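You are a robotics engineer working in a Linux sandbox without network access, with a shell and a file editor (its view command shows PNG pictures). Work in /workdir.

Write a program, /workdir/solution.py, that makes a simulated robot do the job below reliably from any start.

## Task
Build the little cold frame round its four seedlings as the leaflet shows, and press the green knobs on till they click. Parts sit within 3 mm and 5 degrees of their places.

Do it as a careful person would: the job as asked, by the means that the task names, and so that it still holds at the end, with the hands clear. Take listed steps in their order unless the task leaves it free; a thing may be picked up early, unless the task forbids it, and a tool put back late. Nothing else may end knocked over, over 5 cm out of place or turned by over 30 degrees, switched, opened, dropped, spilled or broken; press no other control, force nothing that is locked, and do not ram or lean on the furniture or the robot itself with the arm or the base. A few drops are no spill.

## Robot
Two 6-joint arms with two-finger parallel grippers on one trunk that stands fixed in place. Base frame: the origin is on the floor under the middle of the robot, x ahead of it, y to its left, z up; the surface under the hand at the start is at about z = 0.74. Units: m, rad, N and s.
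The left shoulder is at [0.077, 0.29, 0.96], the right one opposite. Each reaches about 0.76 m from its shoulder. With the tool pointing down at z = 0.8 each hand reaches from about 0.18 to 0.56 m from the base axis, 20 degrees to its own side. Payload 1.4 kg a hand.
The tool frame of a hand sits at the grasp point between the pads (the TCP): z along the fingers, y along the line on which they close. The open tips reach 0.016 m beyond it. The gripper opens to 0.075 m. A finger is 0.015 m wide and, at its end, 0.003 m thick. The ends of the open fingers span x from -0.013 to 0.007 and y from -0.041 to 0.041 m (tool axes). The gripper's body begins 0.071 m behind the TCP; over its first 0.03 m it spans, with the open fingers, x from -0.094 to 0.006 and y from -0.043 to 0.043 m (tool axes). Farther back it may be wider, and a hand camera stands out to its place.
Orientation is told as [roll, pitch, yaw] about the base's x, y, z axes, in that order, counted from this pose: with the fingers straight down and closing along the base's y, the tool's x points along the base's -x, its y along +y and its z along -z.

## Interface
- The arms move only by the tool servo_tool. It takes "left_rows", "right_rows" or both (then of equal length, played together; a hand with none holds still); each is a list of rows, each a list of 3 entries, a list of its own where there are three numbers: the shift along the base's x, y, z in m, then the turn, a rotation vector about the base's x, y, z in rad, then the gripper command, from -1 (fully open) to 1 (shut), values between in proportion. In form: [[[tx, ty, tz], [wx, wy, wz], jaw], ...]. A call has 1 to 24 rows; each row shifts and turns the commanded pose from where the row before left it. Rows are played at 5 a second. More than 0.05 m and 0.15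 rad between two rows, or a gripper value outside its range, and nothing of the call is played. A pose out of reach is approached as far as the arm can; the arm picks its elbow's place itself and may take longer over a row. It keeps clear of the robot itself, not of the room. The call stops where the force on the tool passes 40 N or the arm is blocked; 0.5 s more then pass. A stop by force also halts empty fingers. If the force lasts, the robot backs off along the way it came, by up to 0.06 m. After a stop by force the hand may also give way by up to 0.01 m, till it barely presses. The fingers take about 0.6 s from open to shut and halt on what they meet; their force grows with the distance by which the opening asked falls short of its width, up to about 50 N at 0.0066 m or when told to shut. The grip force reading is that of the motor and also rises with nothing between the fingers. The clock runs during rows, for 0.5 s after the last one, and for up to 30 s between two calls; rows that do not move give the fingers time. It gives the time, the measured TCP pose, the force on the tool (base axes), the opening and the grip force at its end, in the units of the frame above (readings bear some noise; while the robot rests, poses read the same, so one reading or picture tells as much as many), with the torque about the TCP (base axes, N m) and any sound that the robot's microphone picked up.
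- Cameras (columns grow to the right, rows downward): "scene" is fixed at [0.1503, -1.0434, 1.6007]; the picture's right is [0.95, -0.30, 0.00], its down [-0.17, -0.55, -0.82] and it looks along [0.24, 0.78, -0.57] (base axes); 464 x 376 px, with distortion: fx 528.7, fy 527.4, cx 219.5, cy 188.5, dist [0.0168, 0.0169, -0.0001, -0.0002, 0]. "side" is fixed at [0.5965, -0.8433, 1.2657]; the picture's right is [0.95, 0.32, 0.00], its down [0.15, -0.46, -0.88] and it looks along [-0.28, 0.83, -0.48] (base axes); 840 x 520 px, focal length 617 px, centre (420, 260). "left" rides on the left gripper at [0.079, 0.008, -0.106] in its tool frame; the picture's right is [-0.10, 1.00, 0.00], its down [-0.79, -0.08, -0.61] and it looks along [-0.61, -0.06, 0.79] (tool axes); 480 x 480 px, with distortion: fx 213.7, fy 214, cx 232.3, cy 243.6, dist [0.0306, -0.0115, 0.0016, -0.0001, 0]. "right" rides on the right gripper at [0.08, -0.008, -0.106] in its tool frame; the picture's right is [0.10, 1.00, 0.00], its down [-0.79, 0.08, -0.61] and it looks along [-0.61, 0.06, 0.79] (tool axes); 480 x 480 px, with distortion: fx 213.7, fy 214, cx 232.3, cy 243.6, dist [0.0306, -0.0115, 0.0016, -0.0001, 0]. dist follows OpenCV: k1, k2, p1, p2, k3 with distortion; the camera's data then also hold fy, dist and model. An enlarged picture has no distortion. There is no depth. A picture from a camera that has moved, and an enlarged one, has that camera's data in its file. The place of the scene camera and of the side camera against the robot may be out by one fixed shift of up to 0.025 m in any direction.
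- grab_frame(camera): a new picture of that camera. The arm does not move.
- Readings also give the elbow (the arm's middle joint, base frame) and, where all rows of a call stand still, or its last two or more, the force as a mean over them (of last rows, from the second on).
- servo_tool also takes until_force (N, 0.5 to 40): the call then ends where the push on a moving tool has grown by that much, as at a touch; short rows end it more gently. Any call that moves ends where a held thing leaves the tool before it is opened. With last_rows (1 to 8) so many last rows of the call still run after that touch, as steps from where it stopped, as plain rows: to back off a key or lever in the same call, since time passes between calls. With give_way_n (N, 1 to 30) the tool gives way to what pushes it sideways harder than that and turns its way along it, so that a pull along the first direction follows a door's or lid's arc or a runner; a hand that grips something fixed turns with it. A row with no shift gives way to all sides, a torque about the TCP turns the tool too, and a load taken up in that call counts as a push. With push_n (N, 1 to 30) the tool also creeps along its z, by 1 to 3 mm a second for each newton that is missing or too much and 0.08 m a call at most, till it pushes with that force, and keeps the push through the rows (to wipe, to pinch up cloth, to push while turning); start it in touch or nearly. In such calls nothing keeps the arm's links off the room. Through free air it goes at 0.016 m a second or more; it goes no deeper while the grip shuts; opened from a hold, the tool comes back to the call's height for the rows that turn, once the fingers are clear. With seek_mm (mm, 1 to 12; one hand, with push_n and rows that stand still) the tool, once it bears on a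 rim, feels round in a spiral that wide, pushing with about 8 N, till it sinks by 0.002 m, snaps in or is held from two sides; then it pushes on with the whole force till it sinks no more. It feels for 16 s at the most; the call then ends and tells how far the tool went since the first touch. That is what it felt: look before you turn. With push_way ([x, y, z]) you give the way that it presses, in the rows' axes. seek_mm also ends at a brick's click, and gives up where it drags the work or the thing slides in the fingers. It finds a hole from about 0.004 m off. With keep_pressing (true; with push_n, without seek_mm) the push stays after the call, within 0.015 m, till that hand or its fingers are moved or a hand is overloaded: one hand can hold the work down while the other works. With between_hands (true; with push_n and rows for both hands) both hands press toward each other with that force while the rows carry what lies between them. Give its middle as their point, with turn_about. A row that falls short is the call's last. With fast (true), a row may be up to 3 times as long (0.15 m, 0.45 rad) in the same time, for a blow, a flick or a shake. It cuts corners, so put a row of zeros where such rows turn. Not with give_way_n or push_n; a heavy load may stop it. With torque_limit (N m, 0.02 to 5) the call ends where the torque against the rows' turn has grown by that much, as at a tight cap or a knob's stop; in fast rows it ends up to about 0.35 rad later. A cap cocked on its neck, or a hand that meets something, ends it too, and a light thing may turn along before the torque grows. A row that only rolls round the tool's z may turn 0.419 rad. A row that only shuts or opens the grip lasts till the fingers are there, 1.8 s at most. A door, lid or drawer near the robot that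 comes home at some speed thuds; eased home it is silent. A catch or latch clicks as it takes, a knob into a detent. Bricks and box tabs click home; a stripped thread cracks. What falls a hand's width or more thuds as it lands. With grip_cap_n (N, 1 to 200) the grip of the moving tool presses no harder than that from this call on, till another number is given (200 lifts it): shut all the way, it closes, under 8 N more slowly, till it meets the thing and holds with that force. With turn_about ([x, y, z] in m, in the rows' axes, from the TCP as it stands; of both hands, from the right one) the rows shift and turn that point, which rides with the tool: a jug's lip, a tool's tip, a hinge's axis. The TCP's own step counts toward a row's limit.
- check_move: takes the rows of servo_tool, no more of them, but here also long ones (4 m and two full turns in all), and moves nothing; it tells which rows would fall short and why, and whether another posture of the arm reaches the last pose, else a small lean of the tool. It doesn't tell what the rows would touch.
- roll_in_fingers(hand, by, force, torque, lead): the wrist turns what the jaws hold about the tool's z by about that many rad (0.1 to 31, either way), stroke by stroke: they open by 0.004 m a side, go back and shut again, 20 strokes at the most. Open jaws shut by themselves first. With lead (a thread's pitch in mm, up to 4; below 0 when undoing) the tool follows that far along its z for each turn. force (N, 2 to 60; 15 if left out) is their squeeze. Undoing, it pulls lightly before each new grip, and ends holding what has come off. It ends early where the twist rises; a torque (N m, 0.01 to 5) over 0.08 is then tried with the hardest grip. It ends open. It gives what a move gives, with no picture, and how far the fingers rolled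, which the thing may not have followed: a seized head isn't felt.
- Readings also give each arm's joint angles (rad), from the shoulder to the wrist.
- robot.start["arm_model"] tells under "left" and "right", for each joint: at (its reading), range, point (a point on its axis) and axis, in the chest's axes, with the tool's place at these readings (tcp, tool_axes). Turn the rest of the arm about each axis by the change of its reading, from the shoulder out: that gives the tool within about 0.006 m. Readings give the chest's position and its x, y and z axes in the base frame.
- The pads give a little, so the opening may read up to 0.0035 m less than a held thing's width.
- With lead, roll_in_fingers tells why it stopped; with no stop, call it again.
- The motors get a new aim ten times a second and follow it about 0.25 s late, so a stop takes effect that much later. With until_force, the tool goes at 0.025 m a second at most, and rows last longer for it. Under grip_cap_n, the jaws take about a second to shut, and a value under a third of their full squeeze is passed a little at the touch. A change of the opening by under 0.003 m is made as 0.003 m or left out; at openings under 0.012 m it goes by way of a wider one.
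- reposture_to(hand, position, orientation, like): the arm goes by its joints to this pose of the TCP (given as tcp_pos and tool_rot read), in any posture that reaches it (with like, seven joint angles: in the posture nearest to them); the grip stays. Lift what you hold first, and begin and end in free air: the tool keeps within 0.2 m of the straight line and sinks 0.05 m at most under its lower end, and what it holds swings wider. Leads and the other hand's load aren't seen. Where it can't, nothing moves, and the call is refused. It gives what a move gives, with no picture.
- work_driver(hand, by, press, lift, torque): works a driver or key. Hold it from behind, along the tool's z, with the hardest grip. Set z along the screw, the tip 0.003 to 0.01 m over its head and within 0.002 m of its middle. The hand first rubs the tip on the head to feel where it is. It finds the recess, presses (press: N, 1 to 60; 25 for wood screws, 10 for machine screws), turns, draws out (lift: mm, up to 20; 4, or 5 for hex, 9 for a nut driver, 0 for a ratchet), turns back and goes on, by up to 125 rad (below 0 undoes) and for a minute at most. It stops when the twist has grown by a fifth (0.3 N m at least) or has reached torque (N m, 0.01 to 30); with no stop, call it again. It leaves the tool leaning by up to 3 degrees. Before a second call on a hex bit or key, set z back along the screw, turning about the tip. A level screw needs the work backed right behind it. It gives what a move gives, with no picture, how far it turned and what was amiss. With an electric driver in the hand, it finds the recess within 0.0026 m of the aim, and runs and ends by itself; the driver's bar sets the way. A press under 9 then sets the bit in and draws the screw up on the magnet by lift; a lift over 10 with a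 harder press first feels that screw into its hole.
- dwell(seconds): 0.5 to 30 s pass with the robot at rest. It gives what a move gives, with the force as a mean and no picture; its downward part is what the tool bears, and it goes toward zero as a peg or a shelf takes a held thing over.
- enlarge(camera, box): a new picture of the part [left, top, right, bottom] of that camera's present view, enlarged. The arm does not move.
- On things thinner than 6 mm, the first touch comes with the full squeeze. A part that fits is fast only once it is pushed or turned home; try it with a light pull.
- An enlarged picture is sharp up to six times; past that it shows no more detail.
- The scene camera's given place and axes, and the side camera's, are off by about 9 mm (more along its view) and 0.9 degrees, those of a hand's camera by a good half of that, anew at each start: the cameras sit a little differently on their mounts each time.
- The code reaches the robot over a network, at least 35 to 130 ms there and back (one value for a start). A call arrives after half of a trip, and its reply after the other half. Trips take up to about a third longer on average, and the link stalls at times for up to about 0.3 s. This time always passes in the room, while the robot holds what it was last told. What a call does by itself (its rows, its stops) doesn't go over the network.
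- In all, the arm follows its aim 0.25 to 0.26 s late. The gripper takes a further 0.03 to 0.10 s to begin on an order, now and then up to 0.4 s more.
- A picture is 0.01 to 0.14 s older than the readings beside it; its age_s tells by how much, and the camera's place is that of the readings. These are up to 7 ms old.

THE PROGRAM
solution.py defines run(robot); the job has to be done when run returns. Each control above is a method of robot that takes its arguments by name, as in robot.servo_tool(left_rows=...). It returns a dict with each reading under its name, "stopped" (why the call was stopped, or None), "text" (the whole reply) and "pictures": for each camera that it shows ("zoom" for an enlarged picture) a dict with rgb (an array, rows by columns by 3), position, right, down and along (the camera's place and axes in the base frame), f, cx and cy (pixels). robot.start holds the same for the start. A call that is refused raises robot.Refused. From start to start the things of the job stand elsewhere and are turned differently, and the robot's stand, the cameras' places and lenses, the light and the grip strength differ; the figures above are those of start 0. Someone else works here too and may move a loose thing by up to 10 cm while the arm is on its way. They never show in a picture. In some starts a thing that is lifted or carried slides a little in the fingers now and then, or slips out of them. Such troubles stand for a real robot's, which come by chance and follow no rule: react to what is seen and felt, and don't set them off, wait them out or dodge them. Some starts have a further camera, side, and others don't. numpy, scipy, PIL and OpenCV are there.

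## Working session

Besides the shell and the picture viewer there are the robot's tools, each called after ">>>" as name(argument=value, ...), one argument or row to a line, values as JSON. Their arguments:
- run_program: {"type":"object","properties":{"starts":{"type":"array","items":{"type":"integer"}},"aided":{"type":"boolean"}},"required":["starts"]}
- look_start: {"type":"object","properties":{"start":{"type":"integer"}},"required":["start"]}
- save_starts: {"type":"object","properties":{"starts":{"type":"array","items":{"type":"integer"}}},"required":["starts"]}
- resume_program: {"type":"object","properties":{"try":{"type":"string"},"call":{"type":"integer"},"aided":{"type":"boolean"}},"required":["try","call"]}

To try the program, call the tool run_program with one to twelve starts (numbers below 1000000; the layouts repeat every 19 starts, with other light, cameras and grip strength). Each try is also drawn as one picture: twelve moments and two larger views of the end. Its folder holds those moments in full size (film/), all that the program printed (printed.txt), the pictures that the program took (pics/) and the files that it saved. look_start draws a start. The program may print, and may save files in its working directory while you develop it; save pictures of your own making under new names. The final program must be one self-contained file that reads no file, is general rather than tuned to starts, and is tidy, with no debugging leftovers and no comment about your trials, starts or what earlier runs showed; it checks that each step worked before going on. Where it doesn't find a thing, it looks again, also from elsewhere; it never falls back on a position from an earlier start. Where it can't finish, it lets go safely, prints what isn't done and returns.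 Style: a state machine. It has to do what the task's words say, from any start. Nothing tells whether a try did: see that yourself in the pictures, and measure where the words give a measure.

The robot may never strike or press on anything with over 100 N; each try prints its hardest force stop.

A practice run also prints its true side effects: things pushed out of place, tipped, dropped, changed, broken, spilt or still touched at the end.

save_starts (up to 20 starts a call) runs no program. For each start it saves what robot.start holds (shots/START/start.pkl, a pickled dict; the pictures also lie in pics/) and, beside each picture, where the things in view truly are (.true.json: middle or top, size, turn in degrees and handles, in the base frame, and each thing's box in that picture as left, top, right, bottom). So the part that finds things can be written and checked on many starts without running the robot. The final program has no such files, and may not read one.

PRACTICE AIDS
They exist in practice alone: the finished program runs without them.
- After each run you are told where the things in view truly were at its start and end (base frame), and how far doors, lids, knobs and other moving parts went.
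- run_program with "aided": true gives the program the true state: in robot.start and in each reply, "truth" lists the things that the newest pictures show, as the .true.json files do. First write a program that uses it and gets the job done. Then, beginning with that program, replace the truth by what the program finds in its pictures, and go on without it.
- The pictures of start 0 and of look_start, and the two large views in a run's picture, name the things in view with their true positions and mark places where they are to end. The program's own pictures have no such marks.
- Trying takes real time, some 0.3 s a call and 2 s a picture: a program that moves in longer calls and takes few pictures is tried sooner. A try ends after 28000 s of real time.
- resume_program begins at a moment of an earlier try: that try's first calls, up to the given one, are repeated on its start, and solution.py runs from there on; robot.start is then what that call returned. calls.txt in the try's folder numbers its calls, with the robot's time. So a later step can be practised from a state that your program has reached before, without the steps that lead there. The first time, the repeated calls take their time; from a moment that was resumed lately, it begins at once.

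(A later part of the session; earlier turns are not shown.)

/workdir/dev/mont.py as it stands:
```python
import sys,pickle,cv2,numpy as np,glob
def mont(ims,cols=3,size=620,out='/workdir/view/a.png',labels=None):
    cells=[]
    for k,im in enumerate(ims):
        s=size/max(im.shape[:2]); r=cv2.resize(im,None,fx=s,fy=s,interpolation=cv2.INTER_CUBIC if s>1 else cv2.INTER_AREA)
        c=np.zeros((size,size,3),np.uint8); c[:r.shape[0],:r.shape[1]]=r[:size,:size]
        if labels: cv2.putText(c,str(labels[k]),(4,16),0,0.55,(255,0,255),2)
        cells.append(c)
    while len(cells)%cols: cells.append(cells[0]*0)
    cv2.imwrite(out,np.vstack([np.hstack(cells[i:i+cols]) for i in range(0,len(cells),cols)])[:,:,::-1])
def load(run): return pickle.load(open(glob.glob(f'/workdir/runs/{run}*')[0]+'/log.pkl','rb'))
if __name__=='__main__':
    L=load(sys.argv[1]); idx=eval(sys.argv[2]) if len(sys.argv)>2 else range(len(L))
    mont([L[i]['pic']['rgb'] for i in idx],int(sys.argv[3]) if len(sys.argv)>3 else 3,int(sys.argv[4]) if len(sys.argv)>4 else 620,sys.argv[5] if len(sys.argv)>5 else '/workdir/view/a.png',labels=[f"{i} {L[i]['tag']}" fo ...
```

```bash
cd /workdir; cat src/e_bench.py
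```

```text
from d_arm import *

# ----------------------------------------------------------------------------
# The bench: both arms, the things on the table, and ways to look at them.
# ----------------------------------------------------------------------------

PARKED = np.array([-0.5, 0.0, 1.55, 1.4, np.pi / 2, -0.5])
UNSEEN = Thing('unseen', np.eye(4), shape=Shape([
    block((170, 900), 800, (740, 890)),
    np.vstack([block((520, 900), 800, [740] * 2), block((670, 900), 800, [1000] * 2)])], spacing=400))
FINGER_TIPS = np.array([[0.004, OPEN / 2, 0.012], [0.004, -OPEN / 2, 0.012]])
FOUND, CONFIRMED, PLAIN, CERTAIN = 0.3, 0.45, 0.55, 0.7
ATTITUDES = np.array([turn('z', yaw) @ turn('y', tilt) for tilt in np.arange(0, 181, 20) * DEG
                      for yaw in np.linspace(0, 2 * np.pi, int(16 * np.sin(tilt)) + 2)[1:]])
MARKS = ('base', 'post', 'frame', 'knob', 'post rack', 'pane rack')
SLIDE_DOUBT = spread(2, 2, yaw=0.7)
HAND_DOUBT = spread(1.5, 1.5, 1.0, 0.3, 0.3, 0.3, about=shift(0.05, 0, -0.1))

# For each kind that stands on the table: how many there are, and the least score of a match.
STOCK = {'leaflet': (1, 0.6), 'frame': (1, 0.7), 'post rack': (1, 0.55), 'pane rack': (1, 0.5),
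         'lid': (2, 0.72), 'pot': (4, 0.55), 'knob': (4, 0.3)}


def holder_doubt(thing):
    """How a thing may stand otherwise in its holder, on the table, or where it has fallen."""
    if thing.leans():
        sway = 7 if thing.kind == 'knob' else 2
        return spread(4, 4, 1, sway, sway, 5, about=inverse(thing.pose) @ shift(*thing.middle()))
    if thing.parent is None:
        return spread(4, 4, 0.5, 0.2, 0.2, 3 * bool(thing.shape.symmetry))
    return spread(2.5, 0.4, 0.3, 2, 0.2, 0.4) if 'pane' in thing.kind else spread(0.7, 0.7, 0.4, 0.4, 0.4, 1.5)


def jumps(node, hand=None):
    """The node's offset, and others farther away than a fit reaches: across the table, or between a hand's pads."""
    steps = np.vstack([np.zeros(3), ring(0.01, 0, count=6), ring(0.02, 0, count=6)])
    plane = turn('z', heading((hand or node).pose)) @ turn('x', 90 * DEG * bool(hand))
    shifted = node.offset @ shift(*(carry(plane, steps) @ node.pose[:3, :3]).T)
    return [*shifted, *turn('y', np.array([-8, 8, -16, 16, -25, 25] if hand else []) * DEG) @ node.offset]


class Trouble(Exception):
    """A step did not work."""


class Bench:
    def __init__(self, robot):
        self.arms = [Arm(robot, 'left'), Arm(robot, 'right')]
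        self.things = []
        self.base, self.table = None, None
        self.grooves = collections.defaultdict(float)

    def all(self, kind):
        return [thing for thing in self.things if thing.kind == kind]

    def racks(self):
        return self.all('post rack') + self.all('pane rack')

    def missing(self):
        return [kind for kind, (count, _) in STOCK.items() if len(self.all(kind)) < count]

    def riders(self, node):
        return [thing for thing in self.things if thing.rides_on(node)]

    def other(self, arm):
        return self.arms[arm is self.arms[0]]

    def obstacles(self, arm):
        unseen = [] if self.all('leaflet') and len(self.racks()) == 2 else [UNSEEN]
        return [thing for thing in self.things if thing is not arm.held] + [STAND] + unseen + self.other(arm).parts()

    # Getting about.

    def travel(self, arm, joints):
        """Takes the arm to the posture. Where there is no way, or the robot holds the arm back, the other arm makes room."""
        for _ in range(2):
            legs = arm.route(joints, self.obstacles(arm))
            stop = legs and arm.swing(legs)
            if stop:
                raise Trouble(f'the {arm.name} arm was stopped on its way: {stop}')
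            if legs and norm((arm.hand.pose - arm.frames(joints)[3])[:3, 3]) < 0.025 or not self.park(self.other(arm)):
                break
        if not legs:
            raise Trouble(f'the {arm.name} arm finds no clear way')

    def park(self, arm):
        """Takes the arm out of the way if it can. Tells whether it moved."""
        legs = abs(arm.joints - PARKED).max() > 0.15 and arm.route(PARKED, self.obstacles(arm))
        return bool(legs) and not arm.swing(legs)

    def make_way(self, arm, postures):
        if arm.room(postures, self.other(arm).parts(), table=False).min() < 0.039:
            self.park(self.other(arm))

    def tour(self, arm, postures):
        """Takes the arm to each of the postures, always to the nearest one next."""
        left = list(postures)
        while left:
            self.travel(arm, left.pop(int(np.argmin(norm(np.array(left) - arm.joints)))))
            yield

    # Looking.

    def look(self, arm, points=None, margin=12):
        """A view from the arm's camera, enlarged to the points."""
        parts = arm.parts()[:3] + self.other(arm).parts()
        screens = [carry(part.pose, solid) for part in parts for solid in part.shape.solids[:2 if part is parts[2] else None]]
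        view = View(arm.snap(points, margin), arm.mount, arm.hand, screens, arm.table_colour)
        if points is None and arm.table_colour is None:
            view.measure_table()
            arm.table_colour = view.table_colour
        return view

    def first_clear(self, arm, postures, costs, points=None):
        """The cheapest of the postures in which the arm has room, and from which the other arm leaves the points in view."""
        order = np.argsort(costs)[:np.isfinite(costs).sum()]
        screens = [] if points is None else self.other(arm).parts()[2:]
        for first in range(0, min(len(order), 1500), 20):
            batch = order[first:first + 20]
            for k in batch[arm.room(postures[batch], self.obstacles(arm)) > 0.025]:
                eye = arm.cameras(postures[k])[:3, 3]
                if sum(screen.hides(points, eye).mean() for screen in screens) < 0.15:
                    return k
        raise Trouble(f'the {arm.name} arm finds no place to look from')

    def cover(self, arm, points, count):
        """Postures that together show the points from near by, each from several places."""
        postures = arm.postures[arm.frames(arm.postures)[3][:, 2, 3] > 0.98]
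        shown, distance = arm.in_sight(postures, points)
        eyes, chosen = arm.cameras(postures)[:, :3, 3], []
        steepness = (eyes[:, 2:] - points[:, 2]) / distance
        worth, need = shown * ramp(distance, 0.8, 0.5) * ramp(steepness, 0.45, 0.8), np.ones(len(points))
        for _ in range(count):
            fresh = np.all([norm(eyes - eyes[k]) > 0.1 for k in chosen], axis=0)
            chosen.append(self.first_clear(arm, postures, -(worth @ need) * fresh))
            need *= 1 - 0.6 * worth[chosen[-1]]
        return postures[chosen]

    def watch(self, arm, points, elevation=50 * DEG, away=0.0):
        """Takes the arm to where it sees the points well, if it can, and at least so far away from where it looks from now.

        A part in the other hand is watched obliquely to that hand's own view, and past its fingers.
        """
        postures, other = np.vstack([arm.joints, arm.postures]), self.other(arm)
        shown, distance = arm.in_sight(postures, points)
        eyes = arm.cameras(postures)[:, :3, 3]
        sights = unit(eyes - points.mean(0))
        costs = 20 * (1 - shown.mean(1)) + distance.mean(1).clip(0.22, None) / 0.08 + 0.3 * norm(postures - arm.joints)
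        costs += ((np.arcsin(sights[:, 2]) - elevation) / (15 * DEG)) ** 2 + 8 * (norm(eyes - eyes[0]) < away)
        costs[0] -= 1.0
        if other.held:
            own_sight = other.cameras(other.joints)[:2, 3] - points.mean(0)[:2]
            costs += 10 * (abs(unit(sights[:, :2]) @ unit(own_sight)) - 0.4) ** 2
            hidden, fingers = np.ones(len(costs)), other.parts()[:2]
            for k in np.argsort(costs)[:300]:
                eye = eyes[k] + other.held.middle() - points.mean(0)
                places = carry(other.held.pose, edges_toward(other.held, eye)[:, :3])
                hidden[k] = sum(finger.hides(places, eye).mean() for finger in fingers)
            costs += 10 * hidden
        try:
            best = self.first_clear(arm, postures, costs, points)
        except Trouble:
            return
        if best:
            self.travel(arm, postures[best])

    def nearer_arm(self, point):
        return self.arms[int(point[1] < 0)]

    def match(self, views, thing, freedom, holder, sure=0.0):
        """Fits the thing, and the holder with what is fixed to it, to the views. Gives the two matching shares.

        Where a share is less than sure, it tries farther around.
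        """
        marks = [other for other in self.things if holder and other.rides_on(holder) and other is not thing and other.kind in MARKS]
        hand = thing.parent if thing.parent is not holder else None
        freedoms = {holder: SLIDE_DOUBT} if holder else {}
        freedoms.update({view.parent: HAND_DOUBT for view in views if marks or not hand})
        task = {**freedoms, thing: freedom}, [thing] + marks, views, self.things
        known, holder_known = thing.offset, holder and holder.offset
        shares = fit(*task)
        if min(shares[0], max(shares[1:], default=1)) < sure:
            node = thing if hand else holder or thing
            shares = best_fit(node, jumps(node, hand), *task, max(0.04, CONFIRMED - shares[0]))
        share, holder_share = shares[0], max(shares[1:], default=0)
        if holder and max(share, holder_share) < FOUND:
            holder.offset = holder_known
        if share < FOUND:
            thing.offset = known
        elif thing.kind == 'post' and not hand and self.face_post(thing, views):
            raise Trouble('the grooves of a post face another way than they seemed to')
        return share, holder_share

    # Calibration.

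    def sight_fingers(self, arm):
        """Where the tips of the open fingers are in the camera's frame, or None."""
        arm.grip(OPEN)
        picture = arm.snap(carry(arm.hand.pose, block((-10, 7), 42, (-15, 16)) * MM), 20)
        fingers = [Thing('finger', pose, arm.hand, FINGER_EDGES) for pose in finger_poses(OPEN)]
        for depth in (0, 10, -10, 20, -20):
            view = View(picture, arm.mount @ shift(z=depth * MM), arm.hand)
            for size in (1.0, 0.3):
                shares = fit({view: size * spread(4, 4, 4, 0.5, 0.5, 0.5)}, fingers, [view])
            if shares.min() > 0.55:
                return carry(inverse(view.offset), FINGER_TIPS)
        return None

    def sight_base(self, view):
        """The base's pose as a view from an arm that is not yet calibrated has it, or None."""
        found = search(SHAPES['base'], [view], level=TABLE + BOARD * MM, count=1)[0][0]
        for yaw in (0, 90, 12, -12, 45, -45):
            base = Thing('base', found @ turn('z', yaw * DEG))
            ray = unit((inverse(base.pose) @ view.pose)[:3, 3])
            if fit({base: np.c_[spread(8, 8, 8, 3, 3, 4), np.r_[0.03 * ray, 0, 0, 0]]}, [base], [view]) > 0.75:
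                fit({base: spread(5, 5, 5, 2, 2, 2)}, [base], [view])
                return base.pose
        return None

    def varied_postures(self, arm, count):
        """Postures that show the whole base and differ as much as they can."""
        shown, distance = arm.in_sight(arm.postures, self.base.corners())
        steep = arm.cameras(arm.postures)[:, 2, 3] - TABLE > 0.55 * distance.mean(1)
        postures = arm.postures[shown.all(1) & steep & (distance.mean(1) < 0.5)]
        apart, chosen = norm(postures - postures.mean(0)), []
        for _ in range(count):
            chosen.append(postures[self.first_clear(arm, postures, -apart)])
            apart = np.min([norm((postures - joints) * (2, 2, 2, 2, 2, 0.7)) for joints in chosen], axis=0)
        return chosen

    def calibrate(self, sightings, tips):
        """Finds the arms' errors and the base's place. Gives the misfit of each sighting.

        sightings: (arm, read joints, the base in the camera), arm after arm; tips: for each arm, its finger tips in the camera.
        The readings are taken to be nearly right in the posture in which an arm began.
        """
        owners, joints, bases = map(np.array, zip(*sightings))

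        def unpack(values):
            errors = dict(zip(self.arms, values[3:].reshape(2, -1) * ERROR_SIZES))
            return shift(*values[:2], TABLE + BOARD * MM) @ turn('z', values[2]), errors

        def misfits(values):
            base, errors = unpack(values)
            cameras = np.concatenate([arm.tool_at(joints[owners == arm], errors[arm]) @ arm.mount_at(errors[arm]) for arm in self.arms])
            of_base = untwist(inverse(base) @ cameras @ bases) / ([0.8 * MM] * 3 + [0.15 * DEG] * 3)
            of_tips = [(carry(arm.mount_at(errors[arm]), seen) - FINGER_TIPS) / (0.2 * MM) for arm, seen in tips.items()]
            at_first = [(arm.tool_at(arm.first_joints, errors[arm]) - chain(arm.side, arm.first_joints)[3])[:3, 3] / (0.004, 0.007, 0.0015)
                        for arm in self.arms]
            return np.r_[of_base.ravel(), np.ravel(of_tips), np.ravel(at_first), values[3:]]

        start = np.r_[self.base.pose[:2, 3], heading(self.base.pose), np.ravel([arm.errors / ERROR_SIZES for arm in self.arms])]
        solution = least_squares(misfits, start, loss='soft_l1', f_scale=2.5, x_scale='jac')
        self.base.offset, errors = unpack(solution.x)
        for arm in self.arms:
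            arm.errors = errors[arm]
            arm.renew_hand()
        return norm(solution.fun[:6 * len(sightings)].reshape(-1, 6))

    # Finding things.

    def spot(self, kind, views):
        """Adds the things of the kind that the views show and that are missing from the known ones."""
        count, least = STOCK[kind]
        for pose, score in search(SHAPES[kind], views, count=count + 2):
            known = self.all(kind)
            if score > least and len(known) < count and all(norm((pose - thing.pose)[:2, 3]) > 0.025 for thing in known):
                thing = Thing(kind, pose)
                fit({thing: spread(6, 6, yaw=4 * bool(thing.shape.symmetry))}, [thing], views, self.things)
                self.things.append(thing)
                if 'rack' in kind:
                    self.fill_rack(thing)

    def face_post(self, post, views):
        """Turns the post so that its grooves are where the views so far show them. Gives the quarter turns."""
        signs = self.grooves[post] + sum(groove_signs(post, view, self.things) for view in views)
        quarters = int(np.argmax(signs + np.roll(signs, -1)))
        post.offset = post.offset @ turn('z', quarters * 90 * DEG)
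        self.grooves[post] = np.roll(signs, -quarters)
        return quarters

    def faces_known(self, post):
        return (self.grooves[post][:2] - self.grooves[post][2:]).min() > 0.8

    def find_again(self, holder, views):
        """Moves the base or a rack to where the views show it."""
        known = holder.offset
        found = [pose @ turn('z', np.pi * (pose[:2, 0] @ known[:2, 0] < 0)) for pose, _ in search(holder.shape, views, known[2, 3], 3)]
        best_fit(holder, [known] + found, {holder: spread(6, 6, yaw=4)}, [holder], views, self.things, 0.1)

    def outline_table(self):
        """The table reaches at least as far as the things that stand on it."""
        corners = np.vstack([thing.corners() for thing in self.things])
        self.table = ConvexHull(corners[corners[:, 2] < TABLE + 5 * MM, :2]).equations

    def on_table(self, poses, margin=-0.015):
        return (poses[..., :2, 3] @ self.table[:, :2].T + self.table[:, 2]).max(-1) < margin

    def close_views(self, points):
        arm, views = self.nearer_arm(points.mean(0)), []
        for elevation, away in ((80, 0.0), (45, 0.12)):
            self.watch(arm, points, elevation * DEG, away)
            views.append(self.look(arm, points, 25))
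        return views

    def green_guesses(self, thing, views, others):
        """Near views and poses for a lost pot or knob: every attitude, with its green where no other thing explains it."""
        spots = Spots(thing.kind, views, others)
        for _ in range(3):
            place, votes = spots.take_best()
            if votes > Spots.LEAST:
                near = self.close_views(place + block(*[thing.shape.radius + 0.03] * 2, 0.02))
                place = Spots(thing.kind, views + near * 3, others).take_best(np.c_[place - 0.05, place + 0.05])[0]
                poses = shift(*place) @ ATTITUDES @ shift(*-Thing(thing.kind, STANDING).mark())
                heights = clearance([Thing(thing.kind, poses)], [])
                if Spots(thing.kind, near).votes(place[None]) > Spots.LEAST:
                    yield near, poses[heights > min(heights.max(), 0) - 0.015]

    def pale_guesses(self, thing, views, others):
        """Near views and poses for a lost part: where it seems to rest on the table or on a board, and tipped from there."""
        found = [Thing(thing.kind, pose) for rest in RESTS.get(thing.kind, []) for level in (TABLE, TABLE + BOARD * MM)
                 for pose, score in search(thing.shape, views, level, 10, rest) if score > FOUND and self.on_table(pose, 0.11)]
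        found = [guess for guess in found if clearance([guess], others, table=False)[0] > -4 * MM]
        found.sort(key=lambda guess: -fit({guess: holder_doubt(guess)}, [guess], views, others)[0])
        roll, pitch = grid((0, -12, 12, -25, 25), (0, -12, 12, -25, 25)).T * DEG
        for guess in found[:4]:
            middle = shift(*guess.middle())
            near = self.close_views(guess.middle() + block(*[thing.shape.radius] * 2, 0.02))
            yield near, middle @ turn('x', roll) @ turn('y', pitch) @ inverse(middle) @ guess.pose

    def examine(self, thing, views, poses):
        """Finds out how a part stands or lies, beginning at each of the poses. Tells whether it is there."""
        freedom, thing.parent = spread(6, 6, 6, 8, 8, 8 * bool(thing.shape.symmetry), about=shift(*thing.shape.centre)), None
        best_fit(thing, poses, {thing: freedom, **{view.parent: HAND_DOUBT for view in views}}, [thing], views, self.things)
        if (abs(carry(inverse(self.base.pose), thing.middle()[None])[0, :2]) < self.base.shape.skin.max(0)[:2]).all():
            thing.ride(self.base)
        if thing.kind == 'post':
            ends = thing.offset @ [np.eye(4), shift(z=POST_HEIGHT * MM) @ DOWN @ turn('z', 90 * DEG)]
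            best_fit(thing, ends, {thing: 0.3 * freedom}, [thing], views, self.things)
            self.grooves.pop(thing, None)
            self.face_post(thing, views)
        if self.match(views, thing, 0.3 * freedom, thing.parent)[0] < (CONFIRMED if thing.kind in GREENS else PLAIN):
            return False
        height = thing.corners()[:, 2].min() - TABLE
        if not thing.parent and height < 6 * MM:
            thing.offset = shift(z=-height) @ thing.pose if lean(thing.pose) > 4 * DEG else upright(thing.pose, TABLE)
        return True

    def seek(self, thing, views, others):
        """Looks for a lost part in its holder, and then all over the table. Tells whether it is found."""
        last = thing.offset, thing.parent
        if thing.parent and self.match(self.close_views(thing.corners()), thing, holder_doubt(thing), thing.parent, CERTAIN)[0] > CONFIRMED:
            return True
        guesses = self.green_guesses if thing.kind in GREENS else self.pale_guesses
        if any(self.examine(thing, *guess) for guess in guesses(thing, views, others)):
            return True
        thing.offset, thing.parent = last
        return False

    def fill_rack(self, rack):
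        if rack.kind == 'post rack':
            self.things += [Thing('post', shift(0, y * MM, BOARD * MM), rack) for y in POST_HOLES]
        else:
            self.things += [Thing('long pane' if y > 0 else 'short pane', shift(0, y * MM, SLOT_FLOOR * MM), rack) for y in PANE_SLOTS]

    def check_rack(self, rack):
        """Measures a rack and its parts from near by, from further places where a view leaves doubts."""
        parts = [thing for thing in self.riders(rack) if thing is not rack]
        posts = [part for part in parts if part.kind == 'post']
        points = np.vstack([part.corners() for part in parts + [rack]])
        arm = self.nearer_arm(points.mean(0))
        for elevation in (60, 80, 45):
            self.watch(arm, points[::max(1, len(points) // 30)], elevation * DEG)
            views = [self.look(arm, points, 30)]
            for size in (2.0, 0.5):
                shares = list(fit({rack: size * spread(4, 4, 0.5, yaw=2)}, [rack], views, self.things))
            shares += [fit({part: holder_doubt(part)}, [part], views, self.things)[0] for part in parts]
            for post in posts:
                self.face_post(post, views)
            if min(shares) > FOUND and all(map(self.faces_known, posts)):
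                return
```

```bash
cd /workdir; cat src/b_shapes.py; cat dev/lidm.py
```

```text
from a_geometry import *

# ----------------------------------------------------------------------------
# Shapes. They are written down in millimetres.
# ----------------------------------------------------------------------------

ANY, PINE, PALE, GREEN, BLACK = (0, 0, 0), (1, 1, 0), (0, 0, 1), (-1, 0, 0), (-1, -1, -1)


def block(x, y, z):
    """Corners of a box; each argument is a half size or a range."""
    return grid(*[(-a, a) if np.isscalar(a) else a for a in (x, y, z)])


def ring(radius, z, x=0.0, y=0.0, count=12):
    angle = np.arange(count) * 2 * np.pi / count
    return np.stack([x + radius * np.cos(angle), y + radius * np.sin(angle), z + 0 * angle], 1)


def drum(*profile, x=0.0, count=12):
    return np.vstack([ring(radius, z, x, count=count) for z, radius in profile])


def oblong(half_x, half_y, z, x=0.0, y=0.0):
    return np.array([(x + a * half_x, y + b * half_y, z) for a, b in ((-1, -1), (1, -1), (1, 1), (-1, 1))])


def line(start, end, tint=ANY, spacing=4.0):
    """Edge samples: place, direction, and the colour that grows toward the left of the edge."""
    start, end = np.array(start, float), np.array(end, float)
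    length = norm(end - start)
    count = max(1, round(length / spacing))
    along = 0.5 + ((np.arange(count) + 0.5) / count - 0.5) * max(0.0, 1 - 1 / length)
    places = (start + along[:, None] * (end - start)) * MM
    return np.hstack([places, np.tile(np.r_[unit(end - start), tint], (count, 1))])


def outline(corners, tint=ANY, spacing=4.0):
    return np.vstack([line(a, b, tint, spacing) for a, b in zip(corners, np.roll(corners, -1, 0))])


def circle(radius, z, x=0.0, y=0.0, tint=ANY, count=24):
    along = np.cross((0, 0, 1), ring(1, 0, count=count))
    return np.hstack([ring(radius, z, x, y, count) * MM, along, np.tile(tint, (count, 1))])


def uprights(corners, height, spacing=4.0):
    return np.vstack([line(corner, corner + np.array([0, 0, height]), ANY, spacing) for corner in corners])


def skin(corners, spacing):
    """Points spread over the surface of a convex solid."""
    points = []
    for triangle in corners[ConvexHull(corners).simplices]:
        count = int(norm(triangle - np.roll(triangle, 1, 0)).max() / spacing * 1.5) + 1
        shares = grid(range(count + 1), range(count + 1))
        shares = shares[shares.sum(1) <= count] / count
        points.append(triangle[0] + shares @ (triangle[1:] - triangle[0]))
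    points = np.vstack([corners] + points)
    kept = np.unique(np.round(points / spacing), axis=0, return_index=True)[1]
    return points[np.union1d(kept, np.arange(len(corners)))]


class Shape:
    """Convex solids for collisions and shadows, edges for fitting, colour marks for searching.

    cones: (z0, r0, z1, r1) and heads: (profile, tint), both round the z axis, give edges that depend on the eye.
    marks: (colour map, weight, points); symmetry: the turn that leaves the look unchanged, 0 for any.
    """

    def __init__(self, solids, edges=(), cones=(), heads=(), marks=(), symmetry=np.pi, spacing=10.0):
        self.solids = [np.array(corners, float) * MM for corners in solids]
        faces = [np.unique(ConvexHull(corners).equations.round(6), axis=0) for corners in self.solids]
        self.planes = np.stack([np.resize(f, (max(map(len, faces)), 4)) for f in faces])
        self.skin = np.vstack([skin(corners, spacing * MM) for corners in self.solids])
        self.centre = (self.skin.min(0) + self.skin.max(0)) / 2
        self.radius = norm(self.skin - self.centre).max()
        self.edges = np.vstack([np.zeros((0, 9)), *edges])
        self.cones = np.array(cones) * MM
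        self.heads = [(drum(*profile, count=36), tint) for profile, tint in heads]
        self.marks = [(name, weight, np.array(points, float) * MM) for name, weight, points in marks]
        self.symmetry, self.opaque = symmetry, self

    def edges_from(self, eye):
        edges = [self.edges]
        for z0, r0, z1, r1 in self.cones:
            share, side = grid(np.linspace(0.1, 0.9, max(3, int((z1 - z0) / 0.0025))), (-1, 1)).T
            z, radius, slope = z0 + share * (z1 - z0), r0 + share * (r1 - r0), (r0 - r1) / (z1 - z0)
            cosine = (radius + slope * (z - eye[2])) / (norm(eye[:2]) + 1e-6)
            angle = np.arctan2(eye[1], eye[0]) + side * np.arccos(cosine.clip(-1, 1))
            places = np.stack([radius * np.cos(angle), radius * np.sin(angle), z], 1)
            along = unit(np.cross(np.stack([np.cos(angle), np.sin(angle), slope + 0 * z], 1), places - eye))
            edges.append(np.hstack([places, along, 0 * along])[abs(cosine) < 0.95])
        for points, tint in self.heads:
            rays = points * MM - eye
            forward = unit(rays.mean(0))
            across = unit(np.cross(forward, (0.01, 0.02, 1)))
            rim = points[ConvexHull(rays @ np.c_[np.cross(forward, across), across] / (rays @ forward)[:, None]).vertices]
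            edges.append(outline(rim, tint, 1.8))
        return np.vstack(edges)

    def distance(self, points):
        """Distance of points in the shape's frame from it; too small off the corners, below 0 inside."""
        return (self.planes[..., :3] @ points.T + self.planes[..., 3:]).max(1).min(0)

    def hides(self, points, eye, margin):
        """Which points the shape, grown by the margin, hides from the eye."""
        normals, offsets = self.planes[..., :3], self.planes[..., 3] - margin
        height = np.einsum('nk,spk->nsp', points, normals) + offsets
        rate = normals @ eye + offsets - height
        crossing = -height / np.where(rate == 0, 1e-12, rate)
        enter = np.where(rate < 0, crossing, 0).max(-1).clip(0, None)
        leave = np.where(rate >= 0, crossing, 1).min(-1).clip(None, 1)
        return (enter < leave).any(-1)


CORNERS = [(95, 65), (-95, 65), (-95, -65), (95, -65)]
WELLS = [(42, 30), (-42, 30), (-42, -30), (42, -30)]
POST_HOLES = [-84, -28, 28, 84]
PANE_SLOTS = [-60, -20, 20, 60]
BOARD, POST_HEIGHT, PEG_TOP, TENON, FRAME_HEIGHT, PANE_HEIGHT = 22.0, 92.0, 119.0, 15.0, 16.0, 91.0
WELL_DEPTH, SLOT_FLOOR, SLOT_TOP, LEDGE = 10.0, 6.0, 24.0, 10.3


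def border(half_x, half_y, z):
    return outline(oblong(half_x, half_y, z), spacing=25)[:, :3] / MM


def base_shape():
    """The origin is in the middle of the top face."""
    edges = [outline(oblong(115, 85, 0), PINE)]
    edges += [outline(oblong(7.3, 7.3, 0, x, y)[::-1], PINE, 2.5) for x, y in CORNERS]
    edges += [circle(19.4, 0, x, y) for x, y in WELLS]
    marks = [('pine', 1, border(105, 75, 0)), ('pine', -1, border(130, 100, 0))]
    return Shape([block(115, 85, (-BOARD, 0))], edges, marks=marks, spacing=15)


def pot_shape():
    edges = [circle(23, 46, count=36), circle(20.9, 46, count=36), circle(17, 0, count=36)]
    marks = [('leaf', 1, ring(4, 62, count=4)), ('dark', 0.5, ring(12, 41, count=6)), ('dark', 0.3, ring(8, 14, count=4))]
    solids = [drum((0, 17), (46, 23)), drum((52, 3), (62, 17), (72, 10))]
    return Shape(solids, edges, cones=[(0, 17, 46, 23)], marks=marks, symmetry=0, spacing=8)


def post_shape():
    """The origin is at the shoulder; the grooves face +x and +y."""
    section = np.array([(-11, -11), (11, -11), (11, -2.65), (6, -2.65), (6, 2.65), (11, 2.65), (11, 11),
                        (2.65, 11), (2.65, 6), (-2.65, 6), (-2.65, 11), (-11, 11)])
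    foot = np.c_[section, np.zeros(12)]
    edges = [outline(foot + (0, 0, POST_HEIGHT), ANY, 2), uprights(foot[[0, 1, 2, 5, 6, 7, 10, 11]], POST_HEIGHT, 6)]
    edges += [line(foot[k], foot[(k + 1) % 12], ANY, 2) for k in (0, 1, 5, 6, 10, 11)]
    edges += [outline(oblong(7, 7, 2 - TENON), ANY, 2), uprights(oblong(7, 7, 2 - TENON), TENON - 2, 2)]
    solids = [block(11, 11, (0, POST_HEIGHT)), block(7, 7, (2 - TENON, 0)),
              drum((POST_HEIGHT, 4), (PEG_TOP - 2, 4), (PEG_TOP, 2))]
    marks = [('pale', 1, grid([-6], [0], range(8, 92, 15))), ('pale', -0.6, grid([0], (-28, 28), range(8, 92, 25))),
             ('pale', -0.3, grid([0], [0], (-18, 112)))]
    return Shape(solids, edges, [(POST_HEIGHT, 4, PEG_TOP - 2, 4)], marks=marks, symmetry=2 * np.pi, spacing=7)


def pane_shape(length):
    """The origin is in the middle of the lower edge, which runs along x. Only the two strips and the ribs are opaque."""
    strips, ribs = [(3, 9), (83, 89)], np.linspace(-1, 1, round(length / 10)) * (length / 2 - 3)
    edges = [uprights(oblong(0.35, 1.7, 10, x), 72, 18) for x in ribs]
    for low, high in strips:
        for z in (low, high):
            corners = oblong(length / 2, 2.1, z)
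            edges += [line(corners[k], corners[(k + 1) % 4], ANY, 1.2 if k % 2 else 6) for k in range(4)]
        edges.append(uprights(oblong(length / 2, 2.1, low), high - low, 2))
    shape = Shape([block(length / 2, 2.1, (0, PANE_HEIGHT))], edges, spacing=8)
    shape.opaque = Shape([block(length / 2, 2.1, strip) for strip in strips]
                         + [block((x - 0.35, x + 0.35), 1.7, (9, 83)) for x in ribs])
    return shape


def frame_shape():
    edges = [outline(oblong(110, 80, FRAME_HEIGHT), PALE), outline(oblong(110, 80, 0), ANY, 6), uprights(oblong(110, 80, 0), FRAME_HEIGHT, 2)]
    edges += [circle(4.6, FRAME_HEIGHT, x, y, BLACK, 12) for x, y in CORNERS]
    edges += [outline(oblong(36.5, 52, FRAME_HEIGHT, x)) for x in (-44.5, 44.5)]
    rails = [(110, (-80, -52)), (110, (52, 80)), ((-110, -81), 52), ((81, 110), 52), (8, 52)]
    solids = [block(x, y, (0, FRAME_HEIGHT)) for x, y in rails]
    solids += [block(x, y, (0, 10.3)) for x, y in [(81, (-52, -47)), (81, (47, 52)), ((-81, -76), 47), ((76, 81), 47), (13, 47)]]
    marks = [('pale', 1, np.vstack([border(100, 70, 16), grid([0], (-30, 0, 30), [16])])),
             ('pale', -0.5, border(126, 96, 8)), ('pale', -0.5, grid((-45, 45), (-20, 0, 20), [5]))]
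    return Shape(solids, edges, marks=marks, spacing=12)


def knob_shape():
    head = [(9, 9), (12, 10.4), (16, 11), (20.3, 10), (24, 6.4), (25, 0.5)]
    marks = [('knob', 1, np.vstack([ring(4, 16, count=4), [(0, 0, 8)]])), ('knob', -1, ring(24, 14, count=8))]
    return Shape([drum((0, 9), (9, 9)), drum(*head)], [circle(9, 0, count=36)], [(0, 9, 9, 9)], [(head, GREEN)], marks, symmetry=0, spacing=6)


def lid_shape():
    edges = [outline(oblong(35.5, 51, 4), PALE, 3), outline(oblong(29.2, 44.7, 4)[::-1], PALE, 3)]
    marks = [('pale', 1, border(31, 46.5, 4)), ('pale', -0.7, border(44, 60, 2)), ('pale', -0.3, [(0, 0, 26)])]
    solids = [block(35.5, 51, (0, 4)), drum((4, 5), (20, 5)), drum((20, 8), (25, 10), (31, 6))]
    return Shape(solids, edges, marks=marks)


def post_rack_shape():
    """The posts stand in a row along y."""
    edges = [outline(oblong(28, 110, BOARD)), outline(oblong(28, 110, 0), BLACK)]
    marks = [('pale', 1, grid([0], POST_HOLES, (45, 75, 105))), ('dark', 0.7, border(21, 103, BOARD)),
             ('pale', -0.3, grid([0], (-120, -56, 0, 56, 120), [105]))]
    return Shape([block(28, 110, (0, BOARD))], edges, marks=marks, spacing=15)


def pane_rack_shape():
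    """The slots run along x; the long panes stand toward +y."""
    edges = [outline(oblong(55, 75, SLOT_TOP)), outline(oblong(55, 75, 0), BLACK), uprights(oblong(55, 75, 0), SLOT_TOP)]
    edges += [line((-55, y + side, SLOT_TOP), (55, y + side, SLOT_TOP), ANY, 8) for y in PANE_SLOTS for side in (-2.65, 2.65)]
    panes = np.vstack([grid(np.linspace(-1, 1, 4) * (80 if y > 0 else 50), [y], (30, 90)) for y in PANE_SLOTS])
    marks = [('pale', 1, panes), ('pale', -0.7, np.vstack([border(105, 85, 90), grid((-80, 80), [-55], (30, 90))])),
             ('dark', 0.3, border(50, 70, 12))]
    return Shape([block(55, 75, (0, SLOT_TOP))], edges, marks=marks, symmetry=2 * np.pi, spacing=15)


def leaflet_shape():
    """The origin is in the middle of the lower edge; the sheet leans back toward +x."""
    def on_sheet(points):
        return carry(turn('y', -60 * DEG), np.array(points, float))

    sheet = on_sheet(oblong(148, 208, 0, x=148))
    marks = [('pale', 1, on_sheet(grid((20, 60, 130), (-195, -100, 0, 100, 195), [0]))),
             ('pale', -0.5, grid((-25, -10), (-180, -90, 0, 90, 180), [0])),
             ('pale', -0.3, on_sheet(grid((10, 30), (-235, 235), [0])))]
    return Shape([np.vstack([sheet, oblong(90, 208, 0, x=90)])], [outline(sheet, ANY, 10)], marks=marks,
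                 symmetry=2 * np.pi, spacing=60)


SHAPES = {'base': base_shape(), 'pot': pot_shape(), 'post': post_shape(), 'long pane': pane_shape(177),
          'short pane': pane_shape(117), 'frame': frame_shape(), 'knob': knob_shape(), 'lid': lid_shape(),
          'post rack': post_rack_shape(), 'pane rack': pane_rack_shape(), 'leaflet': leaflet_shape()}


def resting(kind, tilt):
    """The part leaning by so many degrees, with its middle over the origin and its lowest point at height 0."""
    pose, shape = turn('y', tilt * DEG), SHAPES[kind]
    return shift(*-carry(pose, shape.centre[None])[0, :2], -carry(pose, shape.skin)[:, 2].min()) @ pose


# The ways in which a kind of part can rest on the table. A knob stays on any side of its round head.
STANDING, LEANING = np.eye(4), 8 * DEG
RESTS = {'pot': [STANDING, resting('pot', 82.6)], 'post': [resting('post', 90)], 'frame': [STANDING], 'lid': [STANDING],
         'knob': [STANDING] + [resting('knob', tilt) for tilt in (83, 110, 140, 170)]}


class Node:
    """Has a pose, and may ride on a parent node at an offset."""

    def __init__(self, offset, parent=None):
        self.offset, self.parent = offset, parent

    @property
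    def pose(self):
        return self.offset if self.parent is None else self.parent.pose @ self.offset

    def ride(self, parent):
        self.offset, self.parent = self.pose if parent is None else inverse(parent.pose) @ self.pose, parent

    def rides_on(self, node):
        return self is node or (self.parent is not None and self.parent.rides_on(node))


class Thing(Node):
    def __init__(self, kind, offset, parent=None, shape=None):
        super().__init__(offset, parent)
        self.kind, self.shape = kind, shape or SHAPES[kind]

    def middle(self):
        return carry(self.pose, self.shape.centre[None])[0]

    def mark(self):
        """The middle of its first colour mark."""
        return carry(self.pose, self.shape.marks[0][2]).mean(0)

    def leans(self):
        return lean(self.pose) > LEANING

    def corners(self):
        return carry(self.pose, np.vstack(self.shape.solids))

    def hides(self, points, eye):
        inward = inverse(self.pose)
        return self.shape.opaque.hides(carry(inward, points), carry(inward, eye[None])[0], 0.5 * MM)


def clearance(movers, things, table=True, enough=0.04):
    """For each of the movers' stacked poses the least distance from the table and the things, exact up to enough."""
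    least, boxes = enough, [(thing, thing.corners().min(0) - enough, thing.corners().max(0) + enough) for thing in things]
    for mover in movers:
        poses = mover.pose.reshape(-1, 4, 4)
        points = poses[:, :3, :3] @ mover.shape.skin.T + poses[:, :3, 3:]
        lows, highs = points.min(2), points.max(2)
        least = np.minimum(least, lows[:, 2] - TABLE * table)
        for thing, low, high in boxes:
            close = np.flatnonzero(((highs > low) & (lows < high)).all(1))
            if len(close):
                rows, columns = np.nonzero(((points[close] > low[:, None]) & (points[close] < high[:, None])).all(1))
                inside = carry(inverse(thing.pose), points[close[rows], :, columns])
                np.minimum.at(least, close[rows], thing.shape.distance(inside))
    return least
from util import *
def lid(outer=ANY,inner=ANY,bottom=True,handle=True,hz=25,hh=6.3,neck=4.6):
    edges = [outline(oblong(35.5, 51, 4), outer, 3), outline(oblong(29.2, 44.7, 4)[::-1], inner, 3)]
    if bottom: edges.append(outline(oblong(35.5,51,0),ANY,3))
    a=np.arange(-75,76,25)*DEG
    head=list(zip(hz+hh*np.sin(a),10*np.cos(a)))
    marks = [('pale', 1, border(31, 46.5, 4)), ('pale', -0.7, border(44, 60, 2)), ('pale', -0.3, [(0, 0, 26)])]
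    solids = [block(35.5, 51, (0, 4)), drum((4, neck), (20, neck)), drum(*head)]
    return Shape(solids, edges+[circle(neck,4,count=16)]*handle, [(4,neck,19,neck)]*handle,[(head,ANY)]*handle,marks=marks)
```

```bash
cd /workdir; cat dev/suffix.py; cat dev/util.py; cat dev/ed.py; cat dev/build.py; cat dev/env.sh
```

```text
# ---- development harness ----
import os, pickle, time, sys, builtins, traceback, json
np.set_printoptions(precision=2, suppress=True, linewidth=190)
DEV = dict(n=0, k=0, clock=0.0, out=None, fits=[], job=None)


def trace(*a):
    if DEV['out']:
        print('%4d %6.1f' % (DEV['n'], DEV['clock']), *a, file=DEV['out'], flush=True)


class Recorder:
    def __init__(self, robot):
        self.r, self.start, self.Refused = robot, robot.start, robot.Refused

    def __getattr__(self, name):
        def call(**kw):
            drop = DEV.get('drop')
            if drop and name == 'servo_tool' and drop[0].name + '_rows' in kw and drop[1] in [f.name for f in traceback.extract_stack()]:
                key, DEV['drop'] = drop[0].name + '_rows', None
                k = int(drop[2] * max(len(kw[key]) - 2, 0))
                rows = kw[key][:k] + [[r[0], r[1], 1 - 2 * (HANDLING[drop[0].held.kind].width + 0.012) / OPEN] for r in kw[key][k:k + 2]]
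                self.r.servo_tool(**{key: rows})
                reply = self.r.servo_tool(**{key: [[[0, 0, 0], [0, 0, 0], rows[-1][2]]] * 2 + [[[0, 0, 0], [0, 0, 0], 1]] * 3})
                reply['stopped'] = 'test: the held thing left the tool'
                DEV['n'] += 1
            else:
                reply = getattr(self.r, name)(**kw)
            DEV['n'] += 1
            DEV['clock'] = reply.get('clock', DEV['clock'])
            if name != 'enlarge':
                h = 'left' if 'left_rows' in kw else 'right'
                odd = [l for l in reply['text'].split('\n') if not l.startswith(('left', 'right', 'chest', 'clock', 'truth', 'stopped', 'heard'))] + [(k, reply[k]) for k in reply if not k.startswith(('left', 'right', 'chest', 'clock', 'truth', 'stopped', 'text', 'pictures'))]
                opts = {k: v for k, v in kw.items() if not k.endswith('rows')}
                if opts or reply['stopped'] or odd or DEV.get('all') or sys._getframe(3).f_code.co_name in ('grip', 'bear'):
                    trace('   ', h[0], len(kw.get(h + '_rows', [])), 'rows', opts, 'at', (np.array(reply[h + '_tcp_pos']) * 1000).round(1).tolist(), 'F', reply[h + '_wrist_force'],
                          'w %.1f' % (reply[h + '_width'] * 1000), 'g', reply[h + '_grasp_force'], (reply['stopped'] or '')[:75], odd or '')
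            return reply
        return call


def overlay(view, things, others=(), scale=1):
    im = cv2.resize((view.rgb * (0.7 + 0.3 * view.clear[..., None])).astype(np.uint8), None, fx=scale, fy=scale, interpolation=cv2.INTER_CUBIC)
    for k, t in enumerate(things):
        e = visible_edges(t, view, [o for o in others if o.kind != t.kind or norm(o.pose[:3, 3] - t.pose[:3, 3]) > .012])
        if len(e):
            for p in view.project(carry(t.pose, e[:, :3]))[0]:
                cv2.circle(im, tuple(np.clip((p + .5) * scale * 8 - 4, -1e5, 1e5).astype(int)), 5, (255, 0, 255) if k == 0 else (0, 90, 255), -1, cv2.LINE_AA, 3)
    return im


class Saver(pickle.Pickler):
    def persistent_id(self, o):
        if isinstance(o, Recorder): return ('robot',)
        if isinstance(o, Trouble): return ('trouble', str(o), getattr(o, 'thing', None))
        if isinstance(o, Shape):
            for k, s in [*SHAPES.items(), ('finger', FINGER), ('palm', PALM), ('unseen', UNSEEN.shape), ('stand', STAND.shape)]:
                if s is o: return ('shape', k)
        if isinstance(o, type) and o.__name__ in globals() and globals()[o.__name__] is o: return ('class', o.__name__)
        if isinstance(o, np.ndarray) and o.ndim == 2 and o.shape[1] == 6 and len(o) > 3000: return ('none',)
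        if isinstance(o, np.ndarray) and o.ndim >= 2 and o.shape[:2] == (480, 480) and o.dtype == np.float32 and o.ndim == 3: return ('none',)
        if isinstance(o, dict) and 'leaf' in o and 'pale' in o: return ('none',)


class Loader(pickle.Unpickler):
    robot = None
    def persistent_load(self, p):
        if p[0] == 'robot': return self.robot
        if p[0] == 'trouble': return Lost(p[2]) if p[2] else Trouble(p[1])
        if p[0] == 'shape': return {**SHAPES, 'finger': FINGER, 'palm': PALM, 'unseen': UNSEEN.shape, 'stand': STAND.shape}[p[1]]
        if p == ('class', 'Lost'): return lambda *a: Lost.__new__(Lost, *a)
        if p[0] == 'class': return globals()[p[1]]


def load(path, robot=None):
    l = Loader(open(path, 'rb')); l.robot = robot
    return l.load()


def instrument():
    global fit
    plain = fit
    def logged(freedoms, things, views, others=(), **kw):
        who = sys._getframe(1).f_code.co_name
        k = 1
        while who in ('observe', 'match', '<listcomp>'): k += 1; who = sys._getframe(k).f_code.co_name
        quiet = who in ('sight_base', 'spot', 'sight_fingers', 'best_fit', '<lambda>')
        before = [n.offset for n in freedoms]
        if not quiet:
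            DEV['k'] += 1
            with open('fits/%04d.pkl' % DEV['k'], 'wb') as f: Saver(f).dump((freedoms, things, views, list(others)))
        shares = plain(freedoms, things, views, others, **kw)
        if not quiet:
            moved = ['%s %.1f/%.1f' % (getattr(n, 'kind', 'hand')[:5], norm(untwist(inverse(b) @ n.offset)[:3]) * 1000, norm(untwist(inverse(b) @ n.offset)[3:]) / DEG) for n, b in zip(freedoms, before)]
            trace('  fit', DEV['k'], who, things[0].kind, shares, *moved)
            cv2.imwrite('fits/%04d.jpg' % DEV['k'], np.hstack([overlay(v, things, others) for v in views[:3]])[..., ::-1])
        return shares
    fit = logged
    global best_fit
    plain_best = best_fit
    def logged_best(node, starts, freedoms, things, views, others, *a):
        k = 1
        while (who := sys._getframe(k).f_code.co_name) in ('observe', 'match'): k += 1
        before = inverse(views[0].pose) @ things[0].pose
        if who == 'examine':
            DEV['k'] += 1
            with open('fits/%04d.pkl' % DEV['k'], 'wb') as f: Saver(f).dump((freedoms, things, views, list(others)))
        shares = plain_best(node, starts, freedoms, things, views, others, *a)
        d = untwist(inverse(before) @ inverse(views[0].pose) @ things[0].pose)
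        if who in ('examine', 'find_again') or norm(d[:3]) > .003 or norm(d[3:]) > .05:
            if who != 'examine': DEV['k'] += 1
            trace('  JUMP', DEV['k'], who, things[0].kind, shares, '%.1f/%.1f' % (norm(d[:3]) * 1000, norm(d[3:]) / DEG), things[0].pose[:3, 3] * 1000, things[0].pose[:3, 2])
            cv2.imwrite('fits/%04d.jpg' % DEV['k'], np.hstack([overlay(v, things, others) for v in views[:3]])[..., ::-1])
        return shares
    best_fit = logged_best
    def wrap(name):
        method = getattr(Job, name)
        def state(self):
            m = self.move
            trace('STATE', name, *([m.arm.name, m.thing.kind, m.thing.pose[:3, 3] * 1000, 'to', (m.seat.pose[:3, 3] * 1000).round(), 'tilt %.0f' % (180 - lean(m.grasp) / DEG)] if name == 'grasp' else []))
            with open('snaps/%d.pkl' % DEV['n'], 'wb') as f: Saver(f).dump((name, DEV['n'], self))
            if name == 'choose' and self.seats and any(k in STOP_AFTER and not self.free_seats(k) and self.unchecked[0][-1] != k for k in self.seats): return None
            if name == 'carry' and m.seat in self.seats[m.thing.kind]:
                n = len(self.seats[m.thing.kind]) - len(self.free_seats(m.thing.kind))
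                rng = np.random.default_rng()
                if n in DROPS.get(m.thing.kind, []):
                    DROPS[m.thing.kind].remove(n)
                    DEV['drop'] = (m.arm, 'travel' if rng.random() < .8 else 'align', rng.random())
            try: return method(self)
            except Trouble as t:
                trace('TROUBLE', t); print(DEV['n'], name, 'trouble:', t); raise
        state.__name__ = name
        setattr(Job, name, state)
    for name in STATES:
        if hasattr(Job, name): wrap(name)
    def after(name, note):
        method = getattr(Job, name)
        def noted(self, *a, **k):
            r = method(self, *a, **k); note(self, r, *a); return r
        setattr(Job, name, noted)
    def note_measure(self, r, *a):
        t = self.move.thing; e = step_between(self.goal.pose, t.pose)
        trace('      off', e[:3] * 1000, e[3:] / DEG, 'miss %.1f' % (level_miss(t, self.goal.pose) * 1000))
    after('measure', note_measure)
    glide = Arm.glide
    def noted_glide(self, steps, **k):
        a = self.frames(self.joints)[3]; r = glide(self, steps, **k)
        with open('glides.txt', 'a') as f: print(DEV['n'], self.side, int(bool(r)), *np.round(np.array(steps)[-1] * 1000, 2), *np.round(step_between(a, self.frames(self.joints)[3]) * 1000, 2), file=f)
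        return r
    Arm.glide = noted_glide
    def note_cal(self, r, sightings, tips):
        trace('  calibrate', r.round(1), self.base.pose[:2, 3] * 1000)
        pickle.dump(([(a.name, q, s) for a, q, s in sightings], {a.name: t for a, t in tips.items()}, {a.name: a.given_mount for a in self.arms}), open('cal.pkl', 'wb'))
    after('calibrate', note_cal)
    seek = Job.seek
    def noted_seek(self, thing, views, others):
        with open('fits/seek%d.pkl' % DEV['n'], 'wb') as f: Saver(f).dump((self, thing, views, others))
        r = seek(self, thing, views, others)
        trace('  seek', thing.kind, r, thing.pose[:3, 3] * 1000, 'lean %.0f' % (lean(thing.pose) / DEG), bool(thing.parent)); return r
    Job.seek = noted_seek
    take = Spots.take_best
    def noted_take(self, *a):
        r = take(self, *a); trace('  green', r[0] * 1000, '%.2f' % r[1]); return r
    Spots.take_best = noted_take
    after('spot', lambda self, r, kind, *a: trace('  spot', kind, [(t.pose[:2, 3] * 1000).round().tolist() for t in self.all(kind)]))


STATES = 'wake survey choose grasp slide carry insert press release verify recover relocate inspect give_up finish'.split()
STOP_AFTER, RESUME, AT, DROPS = [], None, None, {}


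def run(robot):
    os.makedirs('fits', exist_ok=True); os.makedirs('snaps', exist_ok=True)
    DEV['out'] = open('trace.txt', 'w'); t0 = time.time()
    instrument()
    robot = Recorder(robot)
    if RESUME:
        name, DEV['n'], job = load(RESUME, robot)
        for arm in job.arms:
            if not hasattr(arm, 'first_joints'): arm.errors[GIVE] -= USUAL_GIVE; arm.first_joints = None
            errors, arm.errors = arm.errors, 0 * arm.errors
            arm.postures = arm.sample_postures(); arm.errors = errors
        for k, v in dict(origin=None, anchor=None, troubles=[], surveys=1, surveyed=True, unpressed=[], failures=[], shifts=collections.Counter(), grooves=collections.defaultdict(float), lost=[], ways_home={}, table=None, unchecked=[u for u in [['pot'], ['pot', 'post'], ['lid']] if not job.seats or job.free_seats(u[-1])]).items():
            job.__dict__.setdefault(k, v)
        for a in job.arms: a.__dict__.setdefault('heard', '')
        if job.table is None and job.all('leaflet'): job.outline_table()
        job.wake = getattr(job, AT or name)
    else:
        job = Job(robot)
    DEV['job'] = job
    try:
        job.run()
    except Exception:
        traceback.print_exc(file=sys.stdout, limit=-4)
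    print('done', {k: sum(s.part is not None for s in v) for k, v in job.seats.items()}, 'real %.0f cpu %.0f' % (time.time() - t0, time.process_time()))
import sys,time,glob,pickle; sys.path.insert(0,'/workdir/src')
import importlib,os
_last=sorted(glob.glob('/workdir/src/[a-z]_*.py'))[-1]
globals().update({k:v for k,v in vars(importlib.import_module(os.path.basename(_last)[:-3])).items() if not k.startswith('__')})
from mont import mont
import truth
exec(open('/workdir/dev/suffix.py').read())
def log(run):
    f=open(glob.glob(f'/workdir/runs/{run}')[0]+'/log.pkl','rb'); L=[]
    while True:
        try: L.append(pickle.load(f))
        except EOFError: return L
def data(run): return pickle.load(open(glob.glob(f'/workdir/runs/{run}')[0]+'/data.pkl','rb'))
def loadfit(run,k):
    fr,th,vs,ot=load(f'/workdir/runs/{run}/fits/{k:04d}.pkl')
    for v in vs: v.rgb=v.picture['rgb'].astype(np.float32)
    return fr,th,vs,ot
def crop(view,points,size=620,things=(),others=(),pad=8):
    p=view.project(np.array(points))[0]; c=(p.min(0)+p.max(0))/2; h=np.ptp(p,axis=0).max()/2+pad; s=size/(2*h)
    M=np.array([[s,0,(h-c[0])*s],[0,s,(h-c[1])*s]]); im=cv2.warpAffine(view.picture['rgb'],M,(size,size),flags=cv2.INTER_CUBIC)
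    for k,t in enumerate(things):
        e=visible_edges(t,view,others)
        for q in view.project(carry(t.pose,e[:,:3]))[0]:
            cv2.circle(im,tuple(np.clip((M@np.r_[q,1])*8,-1e5,1e5).astype(int)),8,(255,0,255) if k==0 else (0,90,255),-1,cv2.LINE_AA,3)
    return im
def rectify(view,pose,xr,zr,y=0,res=8):
    X,Z=np.meshgrid(np.arange(xr[0],xr[1],1/res),np.arange(zr[1],zr[0],-1/res))
    p=view.project(carry(pose,np.stack([X,0*X+y,Z],-1).reshape(-1,3)*MM))[0].reshape(X.shape+(2,)).astype(np.float32)
    im=cv2.remap(view.picture['rgb'],p,None,cv2.INTER_CUBIC)
    for x in range(int(xr[0])//10*10,int(xr[1]),10): cv2.line(im,(int((x-xr[0])*res),0),(int((x-xr[0])*res),14),(255,0,0)); cv2.putText(im,str(x),(int((x-xr[0])*res),26),0,.4,(255,0,0))
    for z in range(int(zr[0])//10*10,int(zr[1]),10): cv2.line(im,(0,int((zr[1]-z)*res)),(14,int((zr[1]-z)*res)),(255,0,0)); cv2.putText(im,str(z),(14,int((zr[1]-z)*res)),0,.4,(255,0,0))
    return im
def loadjob(run,n):
    name,n,job=load(f'/workdir/runs/{run}/snaps/{n}.pkl')
    for a in job.arms:
        if not hasattr(a,'first_joints'): a.errors[GIVE]-=USUAL_GIVE
        e,a.errors=a.errors,0*a.errors; a.postures=a.sample_postures(); a.errors=e
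    job.__dict__.setdefault('ways_home',{})
    return job
def say(m): return m and '%s %s g%.0f -> %s L%.0f'%(m.arm.name,m.thing.kind,180-lean(m.grasp)/DEG,(m.seat.pose[:3,3]*1000).round(),lean(m.seat.pose)/DEG)
def sub(p,a,b):
    p='/workdir/src/'+[f for f in __import__('os').listdir('/workdir/src') if f.startswith(p+'_')][0] if len(p)==1 else p
    s=open(p).read(); assert a in s,(p,a); open(p,'w').write(s.replace(a,b))
def cut(p,a,b,new):
    p='/workdir/src/'+[f for f in __import__('os').listdir('/workdir/src') if f.startswith(p+'_')][0] if len(p)==1 else p
    s=open(p).read(); i=s.index(a); j=s.index(b,i+1) if b else len(s); open(p,'w').write(s[:i]+new+s[j:])
import glob,re,sys
src=''.join(re.sub(r'^from [a-z]_\w+ import \*\n','\n',open(f).read()) for f in sorted(glob.glob('/workdir/src/[a-z]_*.py')))
for extra in sys.argv[1:]: src+=(extra+'\n') if '=' in extra else open(f'/workdir/dev/{extra}.py').read()
open('/workdir/solution.py','w').write(src); compile(src,'solution.py','exec'); print(src.count('\n'),'lines')
export OMP_NUM_THREADS=1 OPENBLAS_NUM_THREADS=1 PYTHONPATH=$PYTHONPATH:/workdir/dev
```

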